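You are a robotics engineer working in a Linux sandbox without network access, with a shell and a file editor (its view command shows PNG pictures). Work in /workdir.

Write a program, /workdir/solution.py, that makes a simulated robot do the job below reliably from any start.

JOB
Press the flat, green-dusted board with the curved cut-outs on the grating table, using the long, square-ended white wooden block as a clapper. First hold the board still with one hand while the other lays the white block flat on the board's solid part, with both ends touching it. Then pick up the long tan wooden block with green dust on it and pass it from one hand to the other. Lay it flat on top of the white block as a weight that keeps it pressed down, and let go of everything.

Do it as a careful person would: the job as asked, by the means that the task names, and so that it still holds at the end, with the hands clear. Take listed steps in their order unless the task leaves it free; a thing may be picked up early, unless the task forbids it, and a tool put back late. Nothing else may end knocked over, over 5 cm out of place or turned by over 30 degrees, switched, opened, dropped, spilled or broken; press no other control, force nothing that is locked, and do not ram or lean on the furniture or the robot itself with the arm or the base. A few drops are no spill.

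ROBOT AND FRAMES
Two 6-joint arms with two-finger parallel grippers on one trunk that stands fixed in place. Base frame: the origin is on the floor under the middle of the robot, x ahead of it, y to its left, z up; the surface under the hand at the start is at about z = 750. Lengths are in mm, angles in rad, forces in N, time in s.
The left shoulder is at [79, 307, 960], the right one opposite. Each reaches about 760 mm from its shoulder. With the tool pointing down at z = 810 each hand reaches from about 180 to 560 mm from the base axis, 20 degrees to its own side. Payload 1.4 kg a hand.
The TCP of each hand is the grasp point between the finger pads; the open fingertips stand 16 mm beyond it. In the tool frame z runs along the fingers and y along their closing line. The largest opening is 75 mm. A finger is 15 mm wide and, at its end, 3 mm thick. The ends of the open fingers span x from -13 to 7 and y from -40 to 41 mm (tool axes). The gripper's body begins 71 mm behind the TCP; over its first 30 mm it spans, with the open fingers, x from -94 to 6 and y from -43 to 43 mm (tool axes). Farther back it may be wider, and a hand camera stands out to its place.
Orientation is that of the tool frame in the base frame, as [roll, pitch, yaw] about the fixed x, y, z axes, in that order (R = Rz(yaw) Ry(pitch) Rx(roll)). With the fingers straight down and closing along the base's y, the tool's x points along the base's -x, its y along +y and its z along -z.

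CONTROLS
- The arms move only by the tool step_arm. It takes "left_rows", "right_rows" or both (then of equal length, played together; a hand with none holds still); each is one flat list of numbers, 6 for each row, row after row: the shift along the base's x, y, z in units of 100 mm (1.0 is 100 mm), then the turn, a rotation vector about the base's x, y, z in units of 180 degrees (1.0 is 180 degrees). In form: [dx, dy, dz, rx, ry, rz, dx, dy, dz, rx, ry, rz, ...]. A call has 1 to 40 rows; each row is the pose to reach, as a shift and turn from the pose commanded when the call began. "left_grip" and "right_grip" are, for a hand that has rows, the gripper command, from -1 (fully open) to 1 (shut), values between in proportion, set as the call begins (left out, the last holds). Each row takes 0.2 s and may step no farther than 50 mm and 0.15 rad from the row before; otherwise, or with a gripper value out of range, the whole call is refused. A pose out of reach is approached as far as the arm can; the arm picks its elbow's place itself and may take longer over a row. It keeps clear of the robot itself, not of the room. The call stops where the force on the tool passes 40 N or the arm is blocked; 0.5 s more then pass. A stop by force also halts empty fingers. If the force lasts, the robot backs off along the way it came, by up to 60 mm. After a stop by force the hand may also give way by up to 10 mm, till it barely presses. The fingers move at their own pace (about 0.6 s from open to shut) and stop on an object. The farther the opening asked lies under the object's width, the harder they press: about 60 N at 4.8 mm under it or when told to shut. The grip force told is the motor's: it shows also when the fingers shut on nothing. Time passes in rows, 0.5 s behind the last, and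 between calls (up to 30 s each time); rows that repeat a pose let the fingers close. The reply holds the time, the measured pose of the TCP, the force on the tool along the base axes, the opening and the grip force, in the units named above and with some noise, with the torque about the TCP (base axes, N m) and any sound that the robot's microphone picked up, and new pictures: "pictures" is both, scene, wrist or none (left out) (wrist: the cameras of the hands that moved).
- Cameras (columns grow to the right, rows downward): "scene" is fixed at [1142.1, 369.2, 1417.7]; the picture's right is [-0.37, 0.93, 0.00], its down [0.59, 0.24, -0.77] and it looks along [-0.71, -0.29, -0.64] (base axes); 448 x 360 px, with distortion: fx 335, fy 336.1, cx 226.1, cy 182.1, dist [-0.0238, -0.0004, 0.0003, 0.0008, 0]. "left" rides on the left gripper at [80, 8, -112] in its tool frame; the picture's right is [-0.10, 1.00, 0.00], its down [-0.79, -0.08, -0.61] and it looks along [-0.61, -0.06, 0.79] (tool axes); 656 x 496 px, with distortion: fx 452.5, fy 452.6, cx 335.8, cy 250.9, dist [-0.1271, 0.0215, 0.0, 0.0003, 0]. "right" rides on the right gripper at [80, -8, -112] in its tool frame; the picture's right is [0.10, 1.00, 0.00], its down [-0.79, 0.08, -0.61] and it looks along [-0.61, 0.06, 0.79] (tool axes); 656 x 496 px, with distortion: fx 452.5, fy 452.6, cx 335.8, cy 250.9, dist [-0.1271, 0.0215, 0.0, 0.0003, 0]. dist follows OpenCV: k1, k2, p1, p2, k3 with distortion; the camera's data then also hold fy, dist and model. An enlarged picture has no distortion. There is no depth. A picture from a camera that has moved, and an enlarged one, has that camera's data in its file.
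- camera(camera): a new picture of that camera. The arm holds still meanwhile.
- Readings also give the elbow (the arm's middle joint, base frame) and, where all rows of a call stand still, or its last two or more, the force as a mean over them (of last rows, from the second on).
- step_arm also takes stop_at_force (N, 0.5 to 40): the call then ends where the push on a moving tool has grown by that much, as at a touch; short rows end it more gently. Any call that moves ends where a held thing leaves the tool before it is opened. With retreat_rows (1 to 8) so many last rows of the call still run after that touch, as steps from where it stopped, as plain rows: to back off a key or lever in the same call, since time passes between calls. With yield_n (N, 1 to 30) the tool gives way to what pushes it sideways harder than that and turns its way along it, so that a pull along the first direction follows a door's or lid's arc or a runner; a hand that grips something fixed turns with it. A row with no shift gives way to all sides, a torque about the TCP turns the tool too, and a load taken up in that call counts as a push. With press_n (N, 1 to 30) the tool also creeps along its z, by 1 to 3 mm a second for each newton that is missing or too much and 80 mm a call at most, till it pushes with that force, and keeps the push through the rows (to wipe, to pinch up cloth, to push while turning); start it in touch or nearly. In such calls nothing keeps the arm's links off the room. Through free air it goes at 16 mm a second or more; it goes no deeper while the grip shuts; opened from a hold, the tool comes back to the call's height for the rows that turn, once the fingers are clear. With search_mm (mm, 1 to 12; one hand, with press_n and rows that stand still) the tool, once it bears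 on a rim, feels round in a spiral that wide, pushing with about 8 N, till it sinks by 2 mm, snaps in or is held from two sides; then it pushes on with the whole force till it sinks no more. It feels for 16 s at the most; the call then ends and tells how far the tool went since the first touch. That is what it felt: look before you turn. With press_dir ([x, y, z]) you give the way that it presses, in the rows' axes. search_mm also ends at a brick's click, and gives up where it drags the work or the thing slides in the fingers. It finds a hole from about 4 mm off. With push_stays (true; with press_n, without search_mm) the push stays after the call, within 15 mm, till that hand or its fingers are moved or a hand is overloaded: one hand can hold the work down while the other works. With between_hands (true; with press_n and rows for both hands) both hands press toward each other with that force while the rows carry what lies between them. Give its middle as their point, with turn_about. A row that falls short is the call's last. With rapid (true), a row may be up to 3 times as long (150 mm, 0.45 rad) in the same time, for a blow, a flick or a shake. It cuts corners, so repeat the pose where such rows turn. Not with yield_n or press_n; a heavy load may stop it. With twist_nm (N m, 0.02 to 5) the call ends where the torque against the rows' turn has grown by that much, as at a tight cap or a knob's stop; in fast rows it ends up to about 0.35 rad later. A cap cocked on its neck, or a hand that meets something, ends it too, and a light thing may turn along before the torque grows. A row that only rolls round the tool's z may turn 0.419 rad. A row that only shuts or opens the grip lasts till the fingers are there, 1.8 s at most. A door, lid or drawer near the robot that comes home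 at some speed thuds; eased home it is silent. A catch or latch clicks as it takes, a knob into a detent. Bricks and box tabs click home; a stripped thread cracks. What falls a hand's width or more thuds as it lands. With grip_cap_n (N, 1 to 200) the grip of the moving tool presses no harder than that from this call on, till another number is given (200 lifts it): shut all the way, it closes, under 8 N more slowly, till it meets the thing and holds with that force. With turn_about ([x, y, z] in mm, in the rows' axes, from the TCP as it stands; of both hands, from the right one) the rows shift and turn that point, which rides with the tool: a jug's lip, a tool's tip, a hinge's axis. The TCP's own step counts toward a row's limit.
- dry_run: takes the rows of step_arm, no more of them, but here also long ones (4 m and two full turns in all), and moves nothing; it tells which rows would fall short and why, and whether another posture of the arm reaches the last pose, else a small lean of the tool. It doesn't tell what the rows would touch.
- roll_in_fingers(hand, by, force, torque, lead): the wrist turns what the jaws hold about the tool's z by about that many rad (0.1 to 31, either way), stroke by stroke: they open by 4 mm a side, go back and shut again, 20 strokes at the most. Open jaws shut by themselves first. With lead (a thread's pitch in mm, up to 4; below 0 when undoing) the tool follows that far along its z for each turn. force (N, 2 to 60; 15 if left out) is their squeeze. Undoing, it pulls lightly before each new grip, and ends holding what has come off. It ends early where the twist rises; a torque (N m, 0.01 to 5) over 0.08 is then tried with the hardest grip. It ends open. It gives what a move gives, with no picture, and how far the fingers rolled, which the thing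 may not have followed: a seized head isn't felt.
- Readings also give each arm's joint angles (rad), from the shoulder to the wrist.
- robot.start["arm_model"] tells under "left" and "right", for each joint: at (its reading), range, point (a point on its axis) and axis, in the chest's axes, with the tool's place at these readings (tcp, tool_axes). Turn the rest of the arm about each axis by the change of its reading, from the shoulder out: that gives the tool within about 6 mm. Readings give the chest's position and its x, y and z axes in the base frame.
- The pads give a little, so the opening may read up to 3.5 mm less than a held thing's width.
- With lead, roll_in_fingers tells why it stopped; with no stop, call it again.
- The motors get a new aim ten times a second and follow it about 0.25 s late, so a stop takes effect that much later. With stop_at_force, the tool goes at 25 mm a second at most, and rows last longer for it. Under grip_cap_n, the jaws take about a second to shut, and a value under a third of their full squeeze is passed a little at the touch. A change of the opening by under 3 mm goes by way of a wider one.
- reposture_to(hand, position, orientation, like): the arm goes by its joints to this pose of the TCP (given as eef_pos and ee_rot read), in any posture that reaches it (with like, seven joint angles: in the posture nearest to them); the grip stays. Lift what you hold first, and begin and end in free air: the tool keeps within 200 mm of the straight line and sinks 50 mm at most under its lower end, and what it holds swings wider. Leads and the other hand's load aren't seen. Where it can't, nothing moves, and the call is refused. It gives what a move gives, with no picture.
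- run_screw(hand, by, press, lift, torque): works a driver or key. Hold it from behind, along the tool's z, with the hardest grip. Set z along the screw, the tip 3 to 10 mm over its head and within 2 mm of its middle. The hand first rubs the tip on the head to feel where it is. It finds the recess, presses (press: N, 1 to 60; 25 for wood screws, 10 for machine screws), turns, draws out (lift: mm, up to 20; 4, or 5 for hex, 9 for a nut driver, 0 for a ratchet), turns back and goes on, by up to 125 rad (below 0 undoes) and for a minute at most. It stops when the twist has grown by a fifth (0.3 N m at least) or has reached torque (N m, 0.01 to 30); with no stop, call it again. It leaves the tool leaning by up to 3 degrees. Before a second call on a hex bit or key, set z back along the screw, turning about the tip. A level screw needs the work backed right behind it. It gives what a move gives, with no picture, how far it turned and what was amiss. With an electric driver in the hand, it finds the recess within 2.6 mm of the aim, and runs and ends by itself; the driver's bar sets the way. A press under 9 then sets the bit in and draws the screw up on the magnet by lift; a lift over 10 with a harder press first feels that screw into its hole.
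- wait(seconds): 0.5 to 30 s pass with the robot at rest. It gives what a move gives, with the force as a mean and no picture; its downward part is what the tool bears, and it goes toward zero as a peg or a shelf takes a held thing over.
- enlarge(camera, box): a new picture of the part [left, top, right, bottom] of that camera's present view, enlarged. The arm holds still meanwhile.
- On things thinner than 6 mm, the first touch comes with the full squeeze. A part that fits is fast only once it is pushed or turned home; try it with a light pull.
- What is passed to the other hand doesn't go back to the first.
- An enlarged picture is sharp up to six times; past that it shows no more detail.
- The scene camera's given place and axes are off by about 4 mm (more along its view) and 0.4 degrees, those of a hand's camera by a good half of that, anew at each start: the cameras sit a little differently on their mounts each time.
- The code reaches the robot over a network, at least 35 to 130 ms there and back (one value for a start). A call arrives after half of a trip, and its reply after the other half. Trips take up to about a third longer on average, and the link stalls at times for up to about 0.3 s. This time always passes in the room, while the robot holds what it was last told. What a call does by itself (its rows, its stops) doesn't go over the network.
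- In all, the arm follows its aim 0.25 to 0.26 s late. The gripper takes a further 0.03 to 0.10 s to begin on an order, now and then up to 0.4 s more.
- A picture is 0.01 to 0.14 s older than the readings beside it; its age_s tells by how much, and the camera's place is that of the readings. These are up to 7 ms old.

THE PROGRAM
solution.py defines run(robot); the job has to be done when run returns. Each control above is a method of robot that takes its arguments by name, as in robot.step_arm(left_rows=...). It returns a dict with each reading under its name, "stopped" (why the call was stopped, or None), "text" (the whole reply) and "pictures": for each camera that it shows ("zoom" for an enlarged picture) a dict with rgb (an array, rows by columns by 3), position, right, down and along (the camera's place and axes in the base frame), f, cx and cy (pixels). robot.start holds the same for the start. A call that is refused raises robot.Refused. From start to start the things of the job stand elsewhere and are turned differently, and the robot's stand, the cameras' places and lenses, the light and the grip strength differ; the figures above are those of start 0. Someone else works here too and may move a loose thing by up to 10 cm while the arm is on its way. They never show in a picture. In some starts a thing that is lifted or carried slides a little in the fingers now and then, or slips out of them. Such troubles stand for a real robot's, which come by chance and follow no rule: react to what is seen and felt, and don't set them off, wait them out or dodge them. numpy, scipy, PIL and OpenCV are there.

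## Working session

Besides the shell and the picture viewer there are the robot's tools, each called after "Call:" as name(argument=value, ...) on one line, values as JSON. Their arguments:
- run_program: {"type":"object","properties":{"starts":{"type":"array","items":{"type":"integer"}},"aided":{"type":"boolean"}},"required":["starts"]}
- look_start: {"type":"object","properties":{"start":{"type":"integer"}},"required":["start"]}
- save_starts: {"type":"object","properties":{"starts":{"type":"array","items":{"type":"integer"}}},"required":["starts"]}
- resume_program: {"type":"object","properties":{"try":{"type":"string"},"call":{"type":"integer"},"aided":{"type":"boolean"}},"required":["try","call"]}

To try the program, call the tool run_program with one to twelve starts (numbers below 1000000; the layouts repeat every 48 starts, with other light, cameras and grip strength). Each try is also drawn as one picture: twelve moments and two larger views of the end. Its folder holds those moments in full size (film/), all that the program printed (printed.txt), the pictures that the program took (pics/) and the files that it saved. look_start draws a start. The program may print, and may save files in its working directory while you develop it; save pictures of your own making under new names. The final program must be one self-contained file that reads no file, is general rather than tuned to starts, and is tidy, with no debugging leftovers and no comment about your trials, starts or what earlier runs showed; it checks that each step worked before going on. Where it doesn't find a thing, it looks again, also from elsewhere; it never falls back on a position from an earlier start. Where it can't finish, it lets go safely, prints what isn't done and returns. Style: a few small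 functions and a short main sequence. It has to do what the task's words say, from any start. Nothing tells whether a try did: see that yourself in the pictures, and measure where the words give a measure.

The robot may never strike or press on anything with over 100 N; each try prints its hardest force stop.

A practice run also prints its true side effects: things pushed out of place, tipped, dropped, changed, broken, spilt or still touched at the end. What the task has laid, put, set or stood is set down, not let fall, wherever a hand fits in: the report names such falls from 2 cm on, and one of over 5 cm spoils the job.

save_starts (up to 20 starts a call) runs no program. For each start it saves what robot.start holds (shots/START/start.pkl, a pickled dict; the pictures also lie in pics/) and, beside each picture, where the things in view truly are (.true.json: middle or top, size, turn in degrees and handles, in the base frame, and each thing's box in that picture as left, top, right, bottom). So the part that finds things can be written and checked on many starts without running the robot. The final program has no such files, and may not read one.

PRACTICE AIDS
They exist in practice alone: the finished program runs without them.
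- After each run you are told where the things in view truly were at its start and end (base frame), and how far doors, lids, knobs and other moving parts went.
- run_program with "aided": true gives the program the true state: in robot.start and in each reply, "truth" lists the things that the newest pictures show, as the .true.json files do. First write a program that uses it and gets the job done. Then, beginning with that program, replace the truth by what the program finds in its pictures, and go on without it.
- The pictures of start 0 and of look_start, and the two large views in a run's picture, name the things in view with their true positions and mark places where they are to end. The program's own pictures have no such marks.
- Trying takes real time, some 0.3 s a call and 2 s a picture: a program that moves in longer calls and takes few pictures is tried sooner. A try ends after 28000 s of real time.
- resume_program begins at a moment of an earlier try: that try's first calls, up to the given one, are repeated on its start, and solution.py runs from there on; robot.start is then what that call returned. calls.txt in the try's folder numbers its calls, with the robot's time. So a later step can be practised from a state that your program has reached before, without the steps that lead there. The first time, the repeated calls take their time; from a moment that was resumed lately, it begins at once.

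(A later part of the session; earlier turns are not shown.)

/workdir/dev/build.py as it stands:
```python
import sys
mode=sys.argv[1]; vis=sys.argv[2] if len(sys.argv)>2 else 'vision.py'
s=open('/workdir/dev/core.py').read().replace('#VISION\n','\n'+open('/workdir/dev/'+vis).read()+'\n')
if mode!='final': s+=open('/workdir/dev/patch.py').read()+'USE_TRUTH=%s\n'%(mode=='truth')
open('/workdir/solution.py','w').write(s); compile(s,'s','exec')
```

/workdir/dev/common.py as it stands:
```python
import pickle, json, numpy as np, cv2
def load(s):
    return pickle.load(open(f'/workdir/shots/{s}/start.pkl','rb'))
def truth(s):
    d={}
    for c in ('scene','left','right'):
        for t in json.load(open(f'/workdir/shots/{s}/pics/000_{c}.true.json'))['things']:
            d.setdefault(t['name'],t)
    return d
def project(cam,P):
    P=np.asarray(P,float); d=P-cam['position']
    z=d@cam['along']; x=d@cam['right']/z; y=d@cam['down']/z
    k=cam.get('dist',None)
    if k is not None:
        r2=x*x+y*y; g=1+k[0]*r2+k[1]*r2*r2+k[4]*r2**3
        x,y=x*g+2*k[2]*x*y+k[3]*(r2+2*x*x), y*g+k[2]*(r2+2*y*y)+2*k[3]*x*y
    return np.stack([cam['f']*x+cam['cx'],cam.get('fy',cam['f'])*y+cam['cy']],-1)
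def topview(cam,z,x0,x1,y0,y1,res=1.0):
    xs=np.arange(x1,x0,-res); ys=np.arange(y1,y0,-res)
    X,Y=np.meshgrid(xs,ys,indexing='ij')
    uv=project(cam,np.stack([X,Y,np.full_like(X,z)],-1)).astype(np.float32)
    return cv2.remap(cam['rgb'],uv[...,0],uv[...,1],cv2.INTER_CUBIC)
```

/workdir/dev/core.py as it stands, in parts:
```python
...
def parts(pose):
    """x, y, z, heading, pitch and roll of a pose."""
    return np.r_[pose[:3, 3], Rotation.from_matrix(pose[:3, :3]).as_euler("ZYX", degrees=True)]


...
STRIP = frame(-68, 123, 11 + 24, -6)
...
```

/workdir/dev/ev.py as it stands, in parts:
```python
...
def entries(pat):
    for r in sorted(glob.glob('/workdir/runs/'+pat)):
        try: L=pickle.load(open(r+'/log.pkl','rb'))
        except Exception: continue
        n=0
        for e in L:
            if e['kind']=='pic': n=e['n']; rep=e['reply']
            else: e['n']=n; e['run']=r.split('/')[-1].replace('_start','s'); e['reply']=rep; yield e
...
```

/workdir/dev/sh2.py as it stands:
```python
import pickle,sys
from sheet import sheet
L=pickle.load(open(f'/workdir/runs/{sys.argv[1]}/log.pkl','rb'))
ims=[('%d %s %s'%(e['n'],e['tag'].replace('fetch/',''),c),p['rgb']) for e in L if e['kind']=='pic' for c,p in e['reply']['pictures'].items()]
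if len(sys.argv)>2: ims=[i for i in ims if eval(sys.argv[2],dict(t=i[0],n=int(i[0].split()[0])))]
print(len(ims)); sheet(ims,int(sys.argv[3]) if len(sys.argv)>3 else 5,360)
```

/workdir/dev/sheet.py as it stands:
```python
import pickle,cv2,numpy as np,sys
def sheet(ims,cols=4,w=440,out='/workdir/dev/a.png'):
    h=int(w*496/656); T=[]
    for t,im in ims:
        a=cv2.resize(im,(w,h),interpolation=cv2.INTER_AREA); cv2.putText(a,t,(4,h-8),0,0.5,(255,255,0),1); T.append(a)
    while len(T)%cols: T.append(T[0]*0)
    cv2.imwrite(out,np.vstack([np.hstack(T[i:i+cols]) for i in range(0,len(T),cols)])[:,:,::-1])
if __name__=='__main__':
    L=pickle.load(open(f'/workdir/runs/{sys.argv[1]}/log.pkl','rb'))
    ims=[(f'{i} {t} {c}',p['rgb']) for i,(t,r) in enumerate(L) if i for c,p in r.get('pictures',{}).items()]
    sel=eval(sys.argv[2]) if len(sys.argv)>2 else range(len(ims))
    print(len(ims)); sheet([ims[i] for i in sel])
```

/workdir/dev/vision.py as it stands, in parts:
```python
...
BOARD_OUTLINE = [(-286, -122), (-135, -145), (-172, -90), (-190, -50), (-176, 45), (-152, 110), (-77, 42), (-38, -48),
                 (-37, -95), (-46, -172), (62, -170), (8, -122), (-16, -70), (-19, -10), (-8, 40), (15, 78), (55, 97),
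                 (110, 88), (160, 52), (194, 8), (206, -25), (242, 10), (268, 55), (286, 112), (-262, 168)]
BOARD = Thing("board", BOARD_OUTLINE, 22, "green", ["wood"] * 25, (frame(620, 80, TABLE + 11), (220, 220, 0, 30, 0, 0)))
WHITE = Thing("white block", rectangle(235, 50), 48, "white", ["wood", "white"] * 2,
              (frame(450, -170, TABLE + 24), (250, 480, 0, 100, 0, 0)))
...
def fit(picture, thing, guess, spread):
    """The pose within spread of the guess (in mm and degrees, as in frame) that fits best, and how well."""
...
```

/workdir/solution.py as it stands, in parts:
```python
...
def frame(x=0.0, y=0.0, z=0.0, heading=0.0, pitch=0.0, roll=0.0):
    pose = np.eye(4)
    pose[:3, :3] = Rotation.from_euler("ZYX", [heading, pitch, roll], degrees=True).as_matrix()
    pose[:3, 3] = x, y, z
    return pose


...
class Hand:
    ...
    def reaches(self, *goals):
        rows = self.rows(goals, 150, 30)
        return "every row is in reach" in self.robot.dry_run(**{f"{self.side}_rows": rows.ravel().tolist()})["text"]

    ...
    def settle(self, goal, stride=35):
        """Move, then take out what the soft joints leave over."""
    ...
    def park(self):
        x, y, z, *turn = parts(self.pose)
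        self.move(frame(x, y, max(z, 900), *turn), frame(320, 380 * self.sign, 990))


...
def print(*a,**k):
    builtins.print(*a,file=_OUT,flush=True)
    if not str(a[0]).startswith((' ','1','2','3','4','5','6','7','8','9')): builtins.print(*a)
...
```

Call:
run_program(starts=[4,5,7,13], aided=true)

```text
start 4: the program ran to its end; ended at 46 s after 38 calls; force stops 0; side effects: white block is still touched; picture: runs/010_start4/film.png
truly, at the start (base frame, mm): routed offcut middle [584.0, 40.0, 761.0], turned 180.0 degrees; white wooden block middle [385.0, -240.0, 774.0], turned 179.0 degrees; dusty wooden block middle [448.0, -428.0, 772.0], turned 161.0 degrees; thin wooden sliver middle [476.0, -69.0, 764.0], turned 180.0 degrees; wood file middle [484.0, -664.0, 765.0], turned -81.0 degrees; white foam scrap middle [563.0, -594.0, 764.0], turned -168.0 degrees
truly, at the end (base frame, mm): routed offcut middle [584.0, 40.0, 761.0], turned 180.0 degrees; white wooden block middle [371.0, -139.0, 881.0], turned -90.0 degrees; dusty wooden block middle [448.0, -428.0, 772.0], turned 161.0 degrees; thin wooden sliver middle [476.0, -69.0, 764.0], turned 180.0 degrees
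white block right [ 340. -240.  778.    0.  -28.    0.]
offset 70
Traceback (most recent call last):
  File "solution.py", line 530, in run
    try: _run(Spy(robot))
         ~~~~^^^^^^^^^^^^
  File "solution.py", line 472, in run
    fetch(robot, left, right, WHITE, (left, right))
    ~~~~~^^^^^^^^^^^^^^^^^^^^^^^^^^^^^^^^^^^^^^^^^^
  File "solution.py", line 459, in fetch
    pass_over(right, left, block)
    ~~~~~~~~~^^^^^^^^^^^^^^^^^^^^
  File "solution.py", line 401, in pass_over
    left.settle(pose @ grip_on(30, offset), stride=15)
    ~~~~~~~~~~~^^^^^^^^^^^^^^^^^^^^^^^^^^^^^^^^^^^^^^^
  File "solution.py", line 270, in settle
    raise Trouble(f"the {self.side} hand does not get to its place")
<run_path>.Trouble: the left hand does not get to its place

start 5: the program ran to its end; ended at 50 s after 46 calls; force stops 0; side effects: white block is still touched; picture: runs/010_start5/film.png
truly, at the start (base frame, mm): routed offcut middle [613.0, 107.0, 761.0], turned 180.0 degrees; white wooden block middle [306.0, -133.0, 774.0], turned -170.0 degrees; dusty wooden block middle [350.0, -299.0, 772.0], turned 54.0 degrees; thin wooden sliver middle [498.0, 60.0, 764.0], turned 180.0 degrees
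truly, at the end (base frame, mm): routed offcut middle [613.0, 107.0, 761.0], turned 180.0 degrees; white wooden block middle [373.0, -101.0, 879.0], turned -90.0 degrees; dusty wooden block middle [350.0, -299.0, 772.0], turned 54.0 degrees; thin wooden sliver middle [498.0, 60.0, 764.0], turned 180.0 degrees; wood file middle [513.0, -598.0, 765.0], turned -81.0 degrees; white foam scrap middle [592.0, -528.0, 764.0], turned -168.0 degrees
white block right [ 237. -146.  778.   11.    0.    0.]
offset 70
Traceback (most recent call last):
  File "solution.py", line 530, in run
    try: _run(Spy(robot))
         ~~~~^^^^^^^^^^^^
  File "solution.py", line 472, in run
    fetch(robot, left, right, WHITE, (left, right))
    ~~~~~^^^^^^^^^^^^^^^^^^^^^^^^^^^^^^^^^^^^^^^^^^
  File "solution.py", line 459, in fetch
    pass_over(right, left, block)
    ~~~~~~~~~^^^^^^^^^^^^^^^^^^^^
  File "solution.py", line 401, in pass_over
    left.settle(pose @ grip_on(30, offset), stride=15)
    ~~~~~~~~~~~^^^^^^^^^^^^^^^^^^^^^^^^^^^^^^^^^^^^^^^
  File "solution.py", line 270, in settle
    raise Trouble(f"the {self.side} hand does not get to its place")
<run_path>.Trouble: the left hand does not get to its place

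start 7: the program ran to its end; ended at 149 s after 114 calls; force stops 0; side effects: none; picture: runs/010_start7/film.png
truly, at the start (base frame, mm): routed offcut middle [622.0, 107.0, 761.0], turned 180.0 degrees; white wooden block middle [491.0, -173.0, 774.0], turned 176.0 degrees; dusty wooden block middle [362.0, -278.0, 772.0], turned 12.0 degrees; thin wooden sliver middle [491.0, 40.0, 764.0], turned 180.0 degrees; wood file middle [542.0, -598.0, 765.0], turned -81.0 degrees
truly, at the end (base frame, mm): routed offcut middle [622.0, 107.0, 761.0], turned 180.0 degrees; white wooden block middle [550.0, 235.0, 796.0], turned -8.0 degrees; dusty wooden block middle [552.0, 235.0, 842.0], turned 172.0 degrees; thin wooden sliver middle [491.0, 40.0, 764.0], turned 180.0 degrees; wood file middle [542.0, -598.0, 765.0], turned -81.0 degrees
white block right [ 443. -164.  778.   -4.  -28.    0.]
offset 46
dusty block right [ 319. -279.  776.   11.  -28.    0.]
offset 46

start 13: the program ran to its end; ended at 27 s after 17 calls; force stops 0; side effects: white block is still touched; white block was dragged, not carried; picture: runs/010_start13/film.png
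truly, at the start (base frame, mm): routed offcut middle [705.0, 107.0, 761.0], turned 180.0 degrees; white wooden block middle [367.0, -23.0, 774.0], turned 89.0 degrees; dusty wooden block middle [571.0, -314.0, 772.0], turned 85.0 degrees; thin wooden sliver middle [598.0, 33.0, 767.0], turned 102.0 degrees
truly, at the end (base frame, mm): routed offcut middle [705.0, 107.0, 761.0], turned 180.0 degrees; white wooden block middle [323.0, -104.0, 774.0], turned 90.0 degrees; dusty wooden block middle [571.0, -314.0, 772.0], turned 85.0 degrees; thin wooden sliver middle [598.0, 33.0, 767.0], turned 102.0 degrees; wood file middle [605.0, -598.0, 765.0], turned -81.0 degrees; medium hex key middle [524.0, -680.0, 754.0], turned -174.0 degrees; steel rule middle [428.0, -722.0, 751.0], turned 94.0 degrees
white block left [376.  15. 778. -91. -30.   0.]
Traceback (most recent call last):
  File "solution.py", line 530, in run
    try: _run(Spy(robot))
         ~~~~^^^^^^^^^^^^
  File "solution.py", line 472, in run
    fetch(robot, left, right, WHITE, (left, right))
    ~~~~~^^^^^^^^^^^^^^^^^^^^^^^^^^^^^^^^^^^^^^^^^^
  File "solution.py", line 457, in fetch
    pick(hand, block, *plan)
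    ~~~~^^^^^^^^^^^^^^^^^^^^
  File "solution.py", line 382, in pick
    hand.settle(pose @ grip, stride=15)
    ~~~~~~~~~~~^^^^^^^^^^^^^^^^^^^^^^^^
  File "solution.py", line 270, in settle
    raise Trouble(f"the {self.side} hand does not get to its place")
<run_path>.Trouble: the left hand does not get to its place
```

```bash
cd /workdir/runs; cat > ../dev/tr.sh <<'E'
#!/bin/bash
# tr.sh RUN from to : compact trace
awk '/^      (tilt|score|grasp)/{printf " |%s",$0;next}{printf "\n%s",$0}' /workdir/runs/$1/trace.txt | sed -e 's/  */ /g' -e 's/fetch\///g' -e 's/\.0\([] ,]\)/\1/g' -e 's/guess \[[^]]*\] //' -e 's/ at None//' -e 's/ z \[[^]]*\]//' -e 's/check_load/chk/g' -e 's/ block//' | awk -v a=${2:-0} -v b=${3:-999} '{if($1+0>0)n=$1+0} n>=a&&n<=b' | cut -c1-${4:-260}
E
chmod +x ../dev/tr.sh; ../dev/tr.sh 010_start4 19 40 420; echo; ../dev/tr.sh 010_start5 0 46 330 | grep -v "^ dry" | tail -22; echo; ../dev/tr.sh 010_start13 0 40 330
```

```text
 19 24.5 pick/take/fingers R p[330.9 -235.1 779.9] F[-1.3 -1.1 1.7] w50.5 53 | tilt [-1.5 1.7 -1.7] 513 | score 0.46 181
 find pick/take/chk white got [357.7 -233.9 771.7 0.4 2.4 0.5] 1.2s true [306, -242, 774] yaw -178 tilt 0 | grasp [-27.2 -1. 7.1 -0.6 -30.5 -1. ]
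 21 27.7 pick/carry/move R p[339.9 -236.4 888.4] F[0 -1.2 -6] w49.9 51 | tilt [-1.6 0.7 -1.3] 222 | score 0.68 139
 find pick/chk white got [352.4 -234 883.2 -0.1 -2.4 0.7] 1.4s true [314, -241, 881] yaw 179 tilt 2 | grasp [-12.2 -2.3 5.8 -0.5 -26.5 -2.2]
 23 32.4 pass_over/carry/move R p[377.3 -105.9 895.9] F[-4.4 -2.5 -3.8] w49.9 52 | tilt [-2.9 1.7 -1.8] 134 | score 0.39 138
 find pass_over/chk white got [376.6 -94.1 890.8 88.7 -0.3 0.7] 1.4s true [377, -140, 889] yaw -91 tilt 1 | grasp [-11.8 -0.9 5.2 -1.1 -26.2 -0.8]
 25 34.6 pass_over/carry/move R p[370.8 -100.5 889.8] F[4.8 0.4 -2] w49.9 51 
 26 35.4 pass_over/release/fingers L p[324.2 378.1 984.7] F[0.4 0.3 -1.5] w75 0 
 27 38.7 pass_over/move L p[370.8 22 965] F[-2.8 2.4 -1.9] w75 0 | tilt [-2.4 -2.3 4.5] 842 | score 0.46 220
 find pass_over white got [380.1 -113.6 872 -88 8.3 0.6] 2.1s true [371, -135, 882] yaw -90 tilt 1
 29 42 pass_over/move L p[372.4 -17.9 939.6] F[-5.4 6.6 -1] w75 0 ['left hand out of reach, approached as far as the arm can: row 3 (row 3: the arm would meet the other arm; short by 28 mm and 0.052 rad)'] | tilt [-2.9 -2.2 4.5] 440 | score 0.44 220
 find pass_over white got [381.2 -123.5 870.9 -88 6.4 0.9] 1.4s true [371, -139, 881] yaw -90 tilt 1
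 dry left hand would fall short: row 1 (row 1: the arm would meet the other arm; short by 88 mm and 0.035 rad; no clear posture reaches the last pose from here; it
 dry left hand would fall short: row 1 (row 1: the arm would meet the other arm; short by 85 mm and 0.035 rad; no clear posture reaches the last pose from here; it
 dry left hand would fall short: row 1 (row 1: the arm would meet the other arm; short by 82 mm and 0.035 rad; no clear posture reaches the last pose from here; it
 dry left hand would fall short: row 1 (row 1: the arm would meet the other arm; short by 79 mm and 0.035 rad; no clear posture reaches the last pose from here; it
 dry left hand would fall short: row 1 (row 1: the arm would meet the other arm; short by 74 mm and 0.035 rad; no clear posture reaches the last pose from here; it
offset 70
 36 44.7 pass_over/settle/move L p[372.4 -18 939.5] F[-3.8 6.1 -1.3] w75 0 ['left hand out of reach, approached as far as the arm can: row 1 (row 1: the arm would meet the other arm; short by 13 mm and 0.017 rad)']
 37 45.5 pass_over/settle/move L p[372.4 -18 939.5] F[-4.8 6.6 -0.8] w75 0 ['left hand out of reach, approached as far as the arm can: row 1 (row 1: the arm would meet the other arm; short by 14 mm and 0.017 rad)']
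 38 46.2 pass_over/settle/move L p[372.3 -18 939.5] F[-3.4 6.1 -1.1] w75 0 ['left hand out of reach, approached as far as the arm can: row 1 (row 1: the arm would meet the other arm; short by 14 mm and 0.017 rad)']

 21 20.6 pick/move R p[237.5 -133.6 842.7] F[-0.8 1 0.1] w75 0 | tilt [-1.9 2.6 -0.5] 279 | score 0.93 192
 find pick white got [303.9 -122 774.5 10.4 0 0] 1.3s true [306, -133, 774] yaw -170 tilt 0
 23 22.9 pick/settle/move R p[243.2 -131.7 824.8] F[0 2.7 1.6] w75 0 
 24 23.7 pick/settle/move R p[239.7 -134.7 821.6] F[0.6 0.5 1.1] w75 0 
 25 24.9 pick/settle/move R p[242.1 -131.2 779.6] F[-0.5 -0.3 3] w75 0 
 26 25.8 pick/settle/move R p[239.9 -134 778.1] F[-1.1 -0.9 1.4] w75 0 
 27 27.3 pick/take/fingers R p[239.8 -133.5 778.1] F[0.2 0.4 2.7] w49.6 51 | tilt [-1.9 2.7 -0.5] 224 | score 0.79 141
 find pick/take/chk white got [303.1 -122.2 773.5 10.2 0.2 -0.1] 1.1s true [306, -133, 774] yaw -170 tilt 0 | grasp [-64.3 0.1 4.4 0.1 0. 0.1]
 29 30.5 pick/carry/move R p[234.5 -139.9 890.2] F[0.9 0.6 -5] w49.6 50 | tilt [-2.2 2.7 -0.6] 208 | score 0.82 142
 find pick/chk white got [297.2 -129 882.6 10 2.7 -1.2] 1.2s true [299, -138, 883] yaw -170 tilt 2 | grasp [-63.9 0. 4.5 0.2 -0.4 -0.2]
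 31 35 pass_over/carry/move R p[370.1 -152.3 892.1] F[-5.5 -1.9 -4] w49.6 52 | tilt [-1.7 3.2 -0.4] 191 | score 0.83 140
 find pass_over/chk white got [368.3 -87.8 889.6 90.1 -1.1 2.8] 1.3s true [370, -96, 889] yaw -90 tilt 3 | grasp [-64.4 -1.5 3.9 0. -0.3 -0.7]
 33 37.2 pass_over/carry/move R p[372.9 -154.9 884.6] F[4.8 2.4 -4] w49.6 51 
 34 38 pass_over/release/fingers L p[320.7 377.8 986.2] F[2.8 0.4 0.4] w75.1 0 
 35 41.5 pass_over/move L p[372.9 20.6 958.3] F[-0.8 0.7 -0.2] w75.1 0 | tilt [1.2 0.7 2. ] 968 | score 0.81 220
 find pass_over white got [374.1 -108.9 879 -89.7 1 -0.4] 2.4s true [373, -101, 879] yaw -90 tilt 1
 37 45.1 pass_over/move L p[370.9 -19.1 930.8] F[-4 3 -1.7] w75.1 0 ['left hand out of reach, approached as far as the arm can: row 2 (row 2: the arm would meet the other arm; short by 22 mm and 0 rad)'] | tilt [1.4 0.8 1.9] 902 | score 0.76 205
 find pass_over white got [372.9 -110.6 880.2 -89.7 0.2 -0.8] 1.3s true [373, -101, 879] yaw -90 tilt 1
offset 70
 44 47.9 pass_over/settle/move L p[371 -19.2 930.9] F[-3.4 2.7 -1.2] w75.1 0 ['left hand out of reach, approached as far as the arm can: row 1 (row 1: the arm would meet the other arm; short by 12 mm and 0 rad)']
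 45 48.8 pass_over/settle/move L p[371 -19.2 930.9] F[-3 3.6 -0.8] w75.1 0 ['left hand out of reach, approached as far as the arm can: row 1 (row 1: the arm would meet the other arm; short by 13 mm and 0 rad)']
 46 49.6 pass_over/settle/move L p[371 -19.3 930.9] F[-4.4 3.8 -0.4] w75.1 0 ['left hand out of reach, approached as far as the arm can: row 1 (row 1: the arm would meet the other arm; short by 13 mm and 0 rad)']

 | score 0.40 368
 find locate board got [714.5 101.8 761 0.2 0 0] 2.3s true [705, 107, 761] yaw 180 tilt 0
 2 4.8 park/move R p[317 -379.5 989.4] F[-6.1 1.8 -3.8] w75.1 0 
 3 6.6 move L p[557.9 233.8 936.6] F[-2.3 -0.4 2.3] w75 0 | tilt [-0.7 -2.6 2.3] 168 | score 0.63 232
 find board got [705 109.3 749 -0.9 0 0] 1.5s true [705, 107, 761] yaw 180 tilt 0
 5 10.9 park/move L p[321.5 380.5 978] F[5.4 1.1 1] w75 0 | score 0.41 322
 find locate white got [375.2 -30.3 774 88.9 0 0] 2.3s true [367, -23, 774] yaw 89 tilt 0
white left [376. 15. 778. -91. -30. 0.]
 8 14 pick/release/fingers L p[321.3 380.5 977.9] F[4.6 0.8 1.8] w75 0 
 9 17.4 pick/move L p[373.1 16.6 930.7] F[-4.9 4.5 -1.6] w75 0 | tilt [-0.4 -1.7 2.7] 637 | score 0.96 112
 find pick white got [366.4 -24.5 769 -90.9 0 0] 2.1s true [367, -23, 774] yaw 89 tilt 0
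 11 20.7 pick/move L p[370.3 18.5 828.8] F[0.7 -1.6 0.7] w75 0 | tilt [-0.1 -1.1 2.3] 1088 | score 0.25 168
 find pick white got [373.1 -40.4 777 -89.7 0 0] 1.1s true [325, -68, 774] yaw 91 tilt 0
 13 22.6 pick/settle/move L p[373 6 828.5] F[-2.4 3 -1.2] w75 0 
 14 23.4 pick/settle/move L p[372 4.7 827.8] F[-5.9 4.8 0.7] w75 0 
 15 24.7 pick/settle/move L p[374.8 2.6 812.3] F[-1.8 6.2 17.7] w75 0 
 16 25.9 pick/settle/move L p[383.6 -20.2 810.6] F[-3 7.9 24.7] w75 0 
 17 27.1 pick/settle/move L p[382.2 -18.5 804.9] F[-4 8 32.9] w75 0 
```

```bash
cd /workdir/dev; ./tr.sh 010_start5 0 20 230 | grep "^ dry" ; python3 build.py final; cat >> ../solution.py <<'E'

def run(robot):
    out=open('map.txt','w')
    import builtins
    globals()['print']=lambda *a:None
    readings = dict(robot.start)
    left, right = Hand(robot, "left", readings), Hand(robot, "right", readings)
    left.park(); right.park()
    def least(ok,lo,hi):
        if not ok(hi): return None
        while hi-lo>3:
            m=(lo+hi)/2
            if ok(m): hi=m
            else: lo=m
        return round(hi)
    for y,h in ((-133,0),(-133,30),(-300,0),(-420,0)):
        builtins.print('min x',y,h,[(l,least(lambda x:right.reaches(frame(x,y,900,h,-l),frame(x,y,776,h,-l)),150,330)) for l in (0,7,14,21,28)],file=out,flush=True)
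    for lr in (0,7,14,21,28):
        right.settle(frame(370,-150,889,90,-lr))
        left.settle(frame(370,60,889,-90,-35))
        builtins.print('sep',lr,[(l,least(lambda d:left.reaches(frame(370,-150+d,889,-90,-l)),60,200)) for l in (25,30,35,40,45)],file=out,flush=True)
E
```

```text
 dry left hand would fall short: row 5 (row 5: the arm would meet the robot's body; short by 46 mm and 0 rad; no clear posture reaches the last pose from here; i
 dry left hand would fall short: row 6, 7 (row 6: joint 4 at its end (1 is at the shoulder); short by 58 mm and 0.349 rad; no clear posture reaches the last pose f
 dry left hand would fall short: row 5 (row 5: the arm would meet the robot's body; short by 29 mm and 0 rad; no clear posture reaches the last pose from here; i
 dry left hand would fall short: row 6, 7 (row 6: joint 4 at its end (1 is at the shoulder); short by 47 mm and 0.262 rad; another posture of the arm reaches the l
 dry right hand would fall short: row 3 (row 3: the arm would meet the robot's body; short by 43 mm and 0 rad; no clear posture reaches the last pose from here; 
 dry right hand would fall short: row 4, 5, 6, 7 (row 4: joint 6 at its end (1 is at the shoulder); short by 19 mm and 0.209 rad; no clear posture reaches the last
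 dry right hand would fall short: row 3 (row 3: the arm would meet the robot's body; short by 26 mm and 0 rad; no clear posture reaches the last pose from here; 
 dry right hand would fall short: row 4, 5, 6, 7 (row 4: joint 6 at its end (1 is at the shoulder); short by 15 mm and 0.157 rad; no clear posture reaches the last
 dry right hand would fall short: row 3 (row 3: the arm would meet the robot's body; short by 6 mm and 0 rad; no clear posture reaches the last pose from here; i
 dry right hand would fall short: row 4, 5, 6, 7 (row 4: joint 6 at its end (1 is at the shoulder); short by 11 mm and 0.122 rad; no clear posture reaches the last
```

Call:
run_program(starts=[5], aided=true)

```text
start 5: the program ran to its end; ended at 58 s after 332 calls; force stops 0; side effects: none; picture: runs/011_start5/film.png
truly, at the start (base frame, mm): routed offcut middle [613.0, 107.0, 761.0], turned 180.0 degrees; white wooden block middle [306.0, -133.0, 774.0], turned -170.0 degrees; dusty wooden block middle [350.0, -299.0, 772.0], turned 54.0 degrees; thin wooden sliver middle [498.0, 60.0, 764.0], turned 180.0 degrees
truly, at the end (base frame, mm): routed offcut middle [613.0, 107.0, 761.0], turned 180.0 degrees; white wooden block middle [306.0, -133.0, 774.0], turned -170.0 degrees; dusty wooden block middle [350.0, -299.0, 772.0], turned 54.0 degrees; thin wooden sliver middle [498.0, 60.0, 764.0], turned 180.0 degrees; wood file middle [513.0, -598.0, 765.0], turned -81.0 degrees; white foam scrap middle [592.0, -528.0, 764.0], turned -168.0 degrees
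```

```bash
cat /workdir/runs/011_start5/map.txt
```

```text
min x -133 0 [(0, 170), (7, 181), (14, 277), (21, 302), (28, 310)]
min x -133 30 [(0, 201), (7, 206), (14, 260), (21, 285), (28, 291)]
min x -300 0 [(0, 226), (7, 243), (14, 274), (21, 299), (28, 310)]
min x -420 0 [(0, 170), (7, 178), (14, 274), (21, 299), (28, 310)]
sep 0 [(25, 163), (30, 148), (35, 134), (40, 119), (45, 104)]
sep 7 [(25, 137), (30, 121), (35, 106), (40, 91), (45, 75)]
sep 14 [(25, 108), (30, 93), (35, 78), (40, 64), (45, 62)]
sep 21 [(25, 84), (30, 69), (35, 62), (40, 62), (45, 62)]
sep 28 [(25, 62), (30, 62), (35, 62), (40, 62), (45, 62)]
```

```bash
cd /workdir/dev; ./tr.sh 010_start7 0 200 200 | grep -v "^ dry" | grep -A1 "tilt\|set_down L\|hold_board R\|^ find.*board" | grep -v "^--" | sed -e 's/ F\[[^]]*\]//' | tail -62 | grep -v "pick/"; python3 sh2.py 010_start7 "'left' in t and 'pass_over/look' not in t and 'take' not in t" 5
```

```text
 find pass_over white got [376 -91.8 872.8 -89.4 -0.2 -1] 1.3s true [370, -99, 879] yaw -90 tilt 1
offset 46
 36 47.3 pass_over/take/fingers L p[374.8 -44.5 874.8] w49.7 55 | tilt [-3.8 -2.6 0.7] 247 | score 0.68 197
 find pass_over/take/chk white got [376.8 -90.3 872.7 -89.7 0.3 -0.5] 1.5s true [371, -99, 879] yaw -90 tilt 1 | grasp [-45.9 -1.8 1.8 0.7 -29.7 -1.4]
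 38 49.9 pass_over/release/fingers R p[373.7 -173.1 895.9] w74.6 0 
 40 55 pass_over/park/move R p[320.9 -377.7 995.7] w74.6 0 | tilt [-3.3 -2.8 1.1] 300 | score 0.73 198
 find pass_over/chk white got [375.7 -85.5 860.9 -89.1 3.2 -1.4] 1.1s true [369, -94, 867] yaw -90 tilt 4 | grasp [-45.7 -2.2 2. 0.7 -30.4 -1.2]
 42 59.2 carry/move L p[486.7 307.4 917.7] w50.1 54 
 44 63.4 hold_board/move R p[419.4 8.9 942.6] w0.1 39 | tilt [-3.2 0.3 -2.2] 266 | score 0.58 244
 find hold_board board got [623 117.8 766.5 -1 0 0] 2.9s true [622, 107, 761] yaw 180 tilt 0
 46 67.6 hold_board/move R p[410.4 17.6 830.3] w0.1 40 
 49 71.9 hold_board R p[414.1 20.1 794.3] w0.1 40 | tilt [-2.5 -4.2 0.2] 56 | score 0.92 199
 find chk white got [533.3 303.1 905 -7.3 13.1 -0.1] 1.1s true [530, 303, 912] yaw -7 tilt 13 | grasp [-48. -1.2 2.2 0.7 -30.5 -0.7] | score 0.58 78
 find board got [617.1 112.8 768.9 -1 0 0] 0.7s true [622, 107, 761] yaw 180 tilt 0
 51 75.4 set_down/carry/move L p[508.7 243.6 845.6] w50.1 54 | tilt [-2.3 -4.6 0.7] 47 | score 0.72 199
 find set_down/chk white got [556 239.3 842.2 -6.7 1.1 0.1] 0.8s true [552, 238, 853] yaw -7 tilt 2 | grasp [-47.6 -1.2 2.4 0.5 -30.7 -0.6]
 53 77.3 set_down/carry/move L p[509.8 243.1 815] w50.1 54 | tilt [-2.2 -4.6 0.6] 42 | score 0.71 199
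 find set_down/chk white got [557.1 239.1 812.5 -6.2 0.1 0.6] 0.6s true [553, 237, 824] yaw -7 tilt 2 | grasp [-47.4 -1.2 2.4 0.8 -30.7 -1.3]
 55 78.8 set_down/settle/move L p[508.4 242.9 810.1] w50.1 54 
 57 81.9 set_down L p[507.2 241.2 789] w50.1 54 | tilt [-2.6 -3.7 -0.1] 17
 59 82.9 set_down/release/fingers L p[516 241 792.1] w74.7 0 
 61 86.1 inspect/move L p[472 248.3 937.5] w74.7 0 | tilt [-2.6 -5.1 1.2] 127 | score 0.50 253
 find inspect board got [625.9 114.7 765.2 -1 0 0] 0.6s true [622, 107, 761] yaw 180 tilt 0 | score 0.95 138
 find inspect white got [555.4 237.7 795.3 -7.2 0 0] 0.6s true [550, 236, 796] yaw -8 tilt 0
 63 91.3 park/move R p[309.7 -385.7 958.5] w0.1 40 
 find locate dusty got [365.9 -269.8 772.5 11.5 0 0] 1.1s true [362, -278, 772] yaw 12 tilt 0
dusty right [ 319. -279. 776. 11. -28. 0.]
 find pick dusty got [367.2 -277 775.2 11.5 0 0] 1.1s true [362, -278, 772] yaw 12 tilt 0
 find pick dusty got [368.8 -277.8 776.7 11.5 0 0] 0.7s true [362, -278, 772] yaw 12 tilt 0
 81 111.7 pass_over/carry/move R p[378.1 -143.1 892.5] w49.9 55 | tilt [-2.9 2. -2. ] 242 | score 0.62 198
 find pass_over/chk dusty got [376.5 -97.9 887.7 90 1.4 0.3] 0.6s true [377, -108, 885] yaw 90 tilt 1 | grasp [-45.3 -1.6 3.7 0.1 -28.2 0.2]
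 83 113.2 pass_over/carry/move R p[374 -134.6 887.8] w49.9 55 
 85 117.4 pass_over/move L p[370 24.1 959.4] w74.7 0 | tilt [-3.2 -3.3 1.2] 903 | score 0.68 201
 find pass_over dusty got [379.6 -95.2 871.1 -89.4 -0.6 -0.8] 1.0s true [373, -100, 880] yaw 90 tilt 1
 87 119.3 pass_over/move L p[378.3 -23 912] w74.7 0 | tilt [-3.5 -2.9 1. ] 938 | score 0.69 195
 find pass_over dusty got [379.1 -93.3 871.2 -89.6 -0.6 -0.3] 0.6s true [373, -100, 880] yaw 90 tilt 1
offset 46
 93 124.4 pass_over/take/fingers L p[378.8 -54.1 878.1] w49.8 55 | tilt [-3.7 -2.6 0.9] 373 | score 0.47 195
 find pass_over/take/chk dusty got [382.8 -113.6 859.9 -91 -5.2 0.9] 0.6s true [374, -129, 866] yaw 89 tilt 6 | grasp [-57.5 -4.7 23.5 0.6 -26.8 -1. ]
 95 126 pass_over/release/fingers R p[374.4 -161.3 876.1] w74.2 0 
 find pass_over/chk dusty got [378 -124.2 856.5 -89.7 -6.7 -0.7] 0.6s true [371, -132, 866] yaw 90 tilt 6 | grasp [-64.4 -2.2 28.8 -0.2 -25.8 -0.1]
 99 131.1 carry/move L p[424 137 914.1] w49.7 55 | tilt [-3.7 -4.3 1.1] 82 | score 0.68 198
 find chk dusty got [480.9 130.5 869.1 -7.7 13.9 -0.1] 0.6s true [476, 123, 874] yaw 173 tilt 14 | grasp [-66.4 -1.2 29.9 0.6 -23.7 -0. ] | score 0.65 269
 find white got [551.9 241.8 789.9 -7.9 0 0] 0.6s true [550, 235, 796] yaw -8 tilt 0
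101 134.3 set_down/carry/move L p[486 243.8 910] w49.7 55 | tilt [-2.4 -4.8 0.9] 149 | score 0.71 198
 find set_down/chk dusty got [552 238.3 880.5 -6.5 -0.2 2.5] 0.6s true [547, 235, 887] yaw 173 tilt 3 | grasp [-66.1 -0.7 29.8 1. -23.6 -1. ]
103 135.9 set_down/carry/move L p[489.2 245.2 895.2] w49.7 55 | tilt [-2.6 -4.4 0.4] 82 | score 0.71 198
 find set_down/chk dusty got [555.4 237.9 867.6 -7.2 -1.5 0.5] 0.6s true [551, 235, 875] yaw 172 tilt 0 | grasp [-65.8 -0.8 29.4 1.1 -23.8 -1.5]
105 137.3 set_down/settle/move L p[486.2 246.2 877.8] w49.7 55 
108 141.4 set_down L p[490.8 245.8 862.4] w49.7 55 | tilt [-2.8 -4.1 -0.2] 71
110 142.4 set_down/release/fingers L p[492.4 245.2 860.9] w74.5 0 
112 145.3 inspect/move L p[465.6 250.2 980.3] w74.5 0 | tilt [-3. -5. 1.1] 89 | score 0.43 260
 find inspect board got [626.1 111.9 762.4 -1.5 0 0] 0.6s true [622, 107, 761] yaw 180 tilt 0 | score 0.68 157
 find inspect dusty got [553.6 235.7 844.4 -7.4 0 0] 0.7s true [552, 235, 842] yaw 172 tilt 0
114 148.6 park/move L p[324.5 379.3 987.9] w74.5 0 
13
```

View /workdir/dev/a.png

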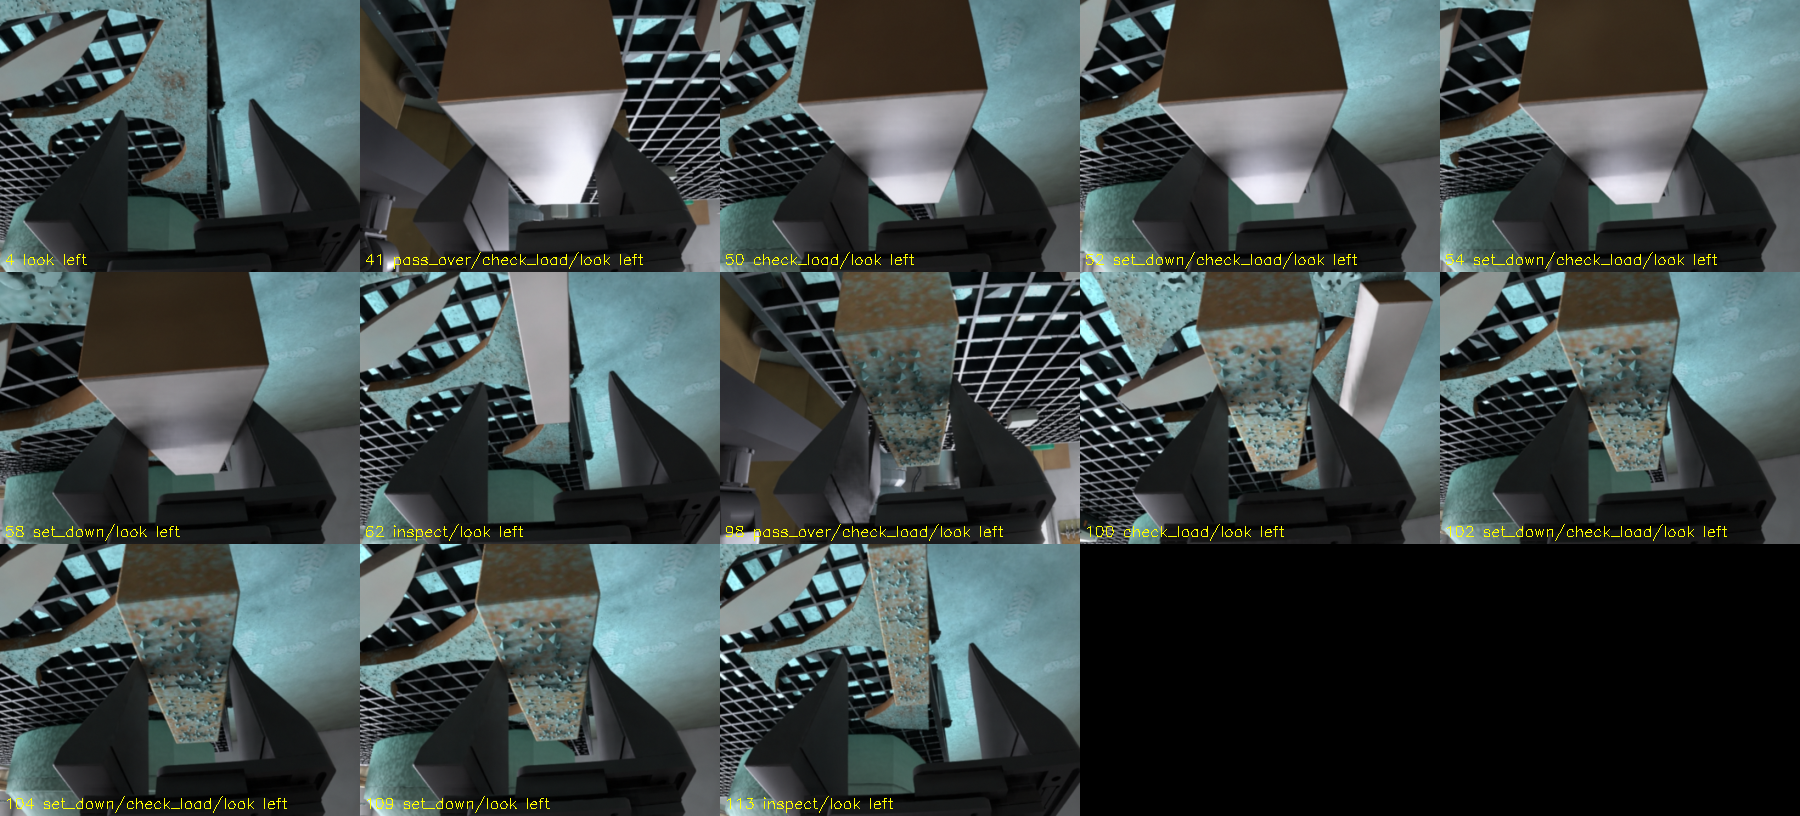

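```bash
cd /workdir/dev; ./tr.sh 010_start7 83 97 300 | grep -v find; ./tr.sh 010_start7 26 40 300 | grep -v find; python3 sh2.py 010_start7 "n in (82,86,88,94,37,24,30,32)" 4
```

```text
 83 113.2 pass_over/carry/move R p[374 -134.6 887.8] F[5.2 0.1 -1.4] w49.9 55 
 84 113.9 pass_over/release/fingers L p[321.9 379.1 986.9] F[1.2 -0.4 -0.3] w74.7 0 
 85 117.4 pass_over/move L p[370 24.1 959.4] F[0.3 0.6 -0.5] w74.7 0 | tilt [-3.2 -3.3 1.2] 903 | score 0.68 201
 87 119.3 pass_over/move L p[378.3 -23 912] F[-0.6 1.5 -0.4] w74.7 0 | tilt [-3.5 -2.9 1. ] 938 | score 0.69 195
offset 46
 90 121.2 pass_over/settle/move L p[382.5 -44.7 889.7] F[-4.8 9.7 5.8] w74.7 1 
 91 122.2 pass_over/settle/move L p[381.9 -49.9 883.4] F[-4.4 9.1 5.7] w74.7 0 
 92 122.9 pass_over/settle/move L p[380.8 -51.9 879.5] F[-0.9 7.2 8.9] w74.9 0 
 93 124.4 pass_over/take/fingers L p[378.8 -54.1 878.1] F[-1.1 5.4 8.8] w49.8 55 | tilt [-3.7 -2.6 0.9] 373 | score 0.47 195
 95 126 pass_over/release/fingers R p[374.4 -161.3 876.1] F[1.1 -7 -6.6] w74.2 0 
 96 126.7 pass_over/move R p[373.9 -165.3 877.5] F[4.8 -0.8 -11.1] w74.3 0 ['right hand out of reach, approached as far as the arm can: row 1 (row 1: the arm would meet the other arm; short by 3 mm and 0 rad)']
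 97 127.5 pass_over/park/move R p[373.9 -165.3 877.5] F[0.3 -3.3 -11.2] w74.3 0 ['right hand out of reach, approached as far as the arm can: row 1 (row 1: the arm would meet the other arm; short by 22 mm and 0 rad)'] | tilt [-3.9 -2.5 1. ] 700 | score 0.56 198
 26 33.7 pass_over/carry/move R p[379 -180.3 910.2] F[-4.3 0.8 -4.1] w49.7 54 | tilt [-2.3 2.7 -1.5] 422 | score 0.45 220
 28 35.8 pass_over/carry/move R p[372.9 -176.3 894] F[6.9 0.3 -2.7] w49.7 55 
 29 36.6 pass_over/release/fingers L p[324.5 376.9 988.1] F[1.8 0 0.4] w74.9 0 
 30 39.9 pass_over/move L p[371.1 22.1 960.9] F[-3.8 2.8 -1.4] w74.9 0 | tilt [-3.4 -3.3 1.2] 594 | score 0.75 199
 32 43.1 pass_over/move L p[376.3 -22.7 918.3] F[-3.9 3.8 -0.5] w74.9 0 | tilt [-4.2 -2.9 0.9] 470 | score 0.67 190
offset 46
 35 45.8 pass_over/settle/move L p[375.4 -44.8 874.9] F[-1.1 1.8 1.1] w74.9 0 
 36 47.3 pass_over/take/fingers L p[374.8 -44.5 874.8] F[-3.6 3.7 1.2] w49.7 55 | tilt [-3.8 -2.6 0.7] 247 | score 0.68 197
 38 49.9 pass_over/release/fingers R p[373.7 -173.1 895.9] F[3.8 1.2 -1.8] w74.6 0 
 39 51.4 pass_over/move R p[375.2 -229.5 959.2] F[-4.7 1.3 -3.9] w74.6 0 
 40 55 pass_over/park/move R p[320.9 -377.7 995.7] F[-5.9 2.3 -2.8] w74.6 0 | tilt [-3.3 -2.8 1.1] 300 | score 0.73 198
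5
```

View /workdir/dev/a.png

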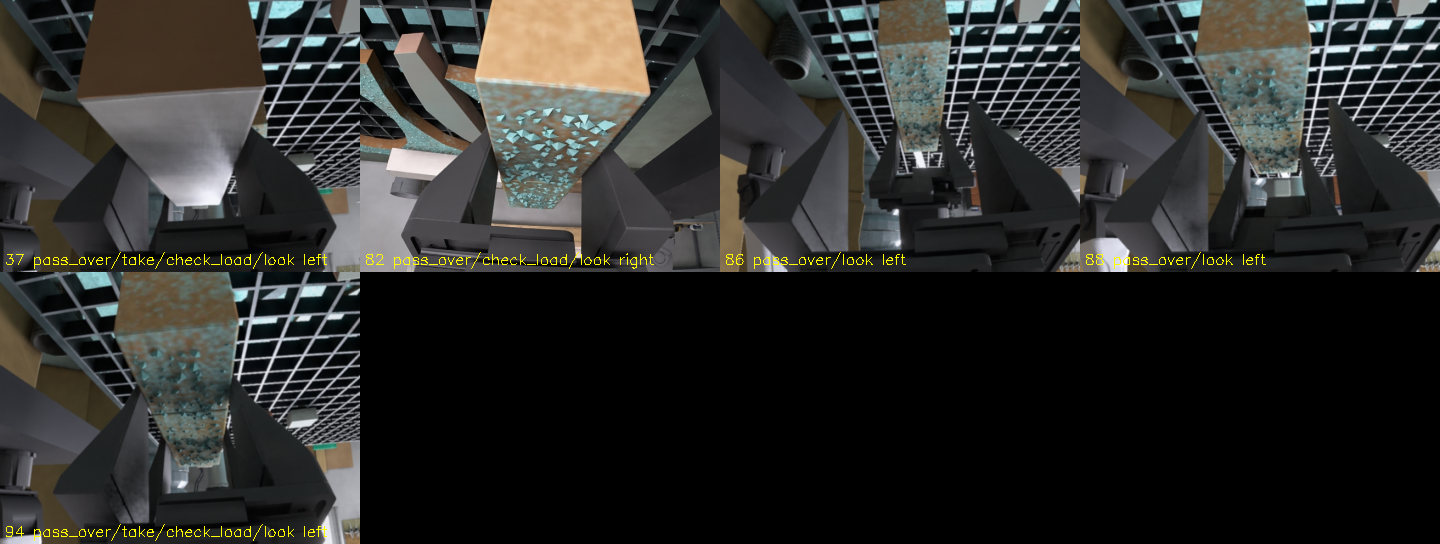

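```bash
cd /workdir/dev; cat > t4.py <<'E'
from ev import *
from common import topview
ims=[]
for e in entries('0[01][09]_*'):
    if e['thing']=='board' and e['tag'] in ('','hold_board') and (e['n']<6 or e['tag']) and e['run'] in ('010s7','010s13','009s19','009s1','010s5'):
        c=e['picture']; t=e['truth']
        pose,sc,seen=fit(c,BOARD,frame(*t['centre']),(30,30,20,4,0,0)); p=parts(pose); print(e['run'],e['n'],(p[:3]-t['centre']).round(1),p[3].round(1),round(sc,2))
        R=pose[:3,:3].T; c2=dict(c,position=R@(c['position']-pose[:3,3]),**{k:R@c[k] for k in ('right','down','along')})
        k=1.3; im=topview(c2,11,-300,300,-180,190,1/k).copy(); P=lambda x,y:(int(k*(190-y)),int(k*(300-x)))
        cv2.polylines(im,[np.array([P(*q) for q in BOARD_OUTLINE])],True,(255,0,255),1)
        cv2.polylines(im,[np.array([P(*(STRIP@[*q[:2],0,1])[:2]) for q in WHITE.corners[:4]])],True,(255,255,0),1)
        ims.append(im)
cv2.imwrite('a.png',np.hstack([ims[i] for i in (0,2,3,6)])[:,:,::-1])
E
python3 t4.py
```

```text
009s1 4 [ 0.7 -6.6  2.9] -0.6 0.48
009s1 53 [ 3.8 -2.3 -4.8] -1.1 0.4
009s19 4 [ 5.9 -2.9 -8.2] -0.8 0.51
009s19 45 [6.  4.1 5.2] -1.1 0.28
010s13 4 [  3.4   2.5 -16.3] -0.5 0.62
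010s5 4 [ 8.1 -4.7 -8.4] -0.8 0.61
010s7 4 [4.  7.1 3.5] -0.6 0.59
010s7 45 [ 1.  10.8  5.4] -1.0 0.58
```

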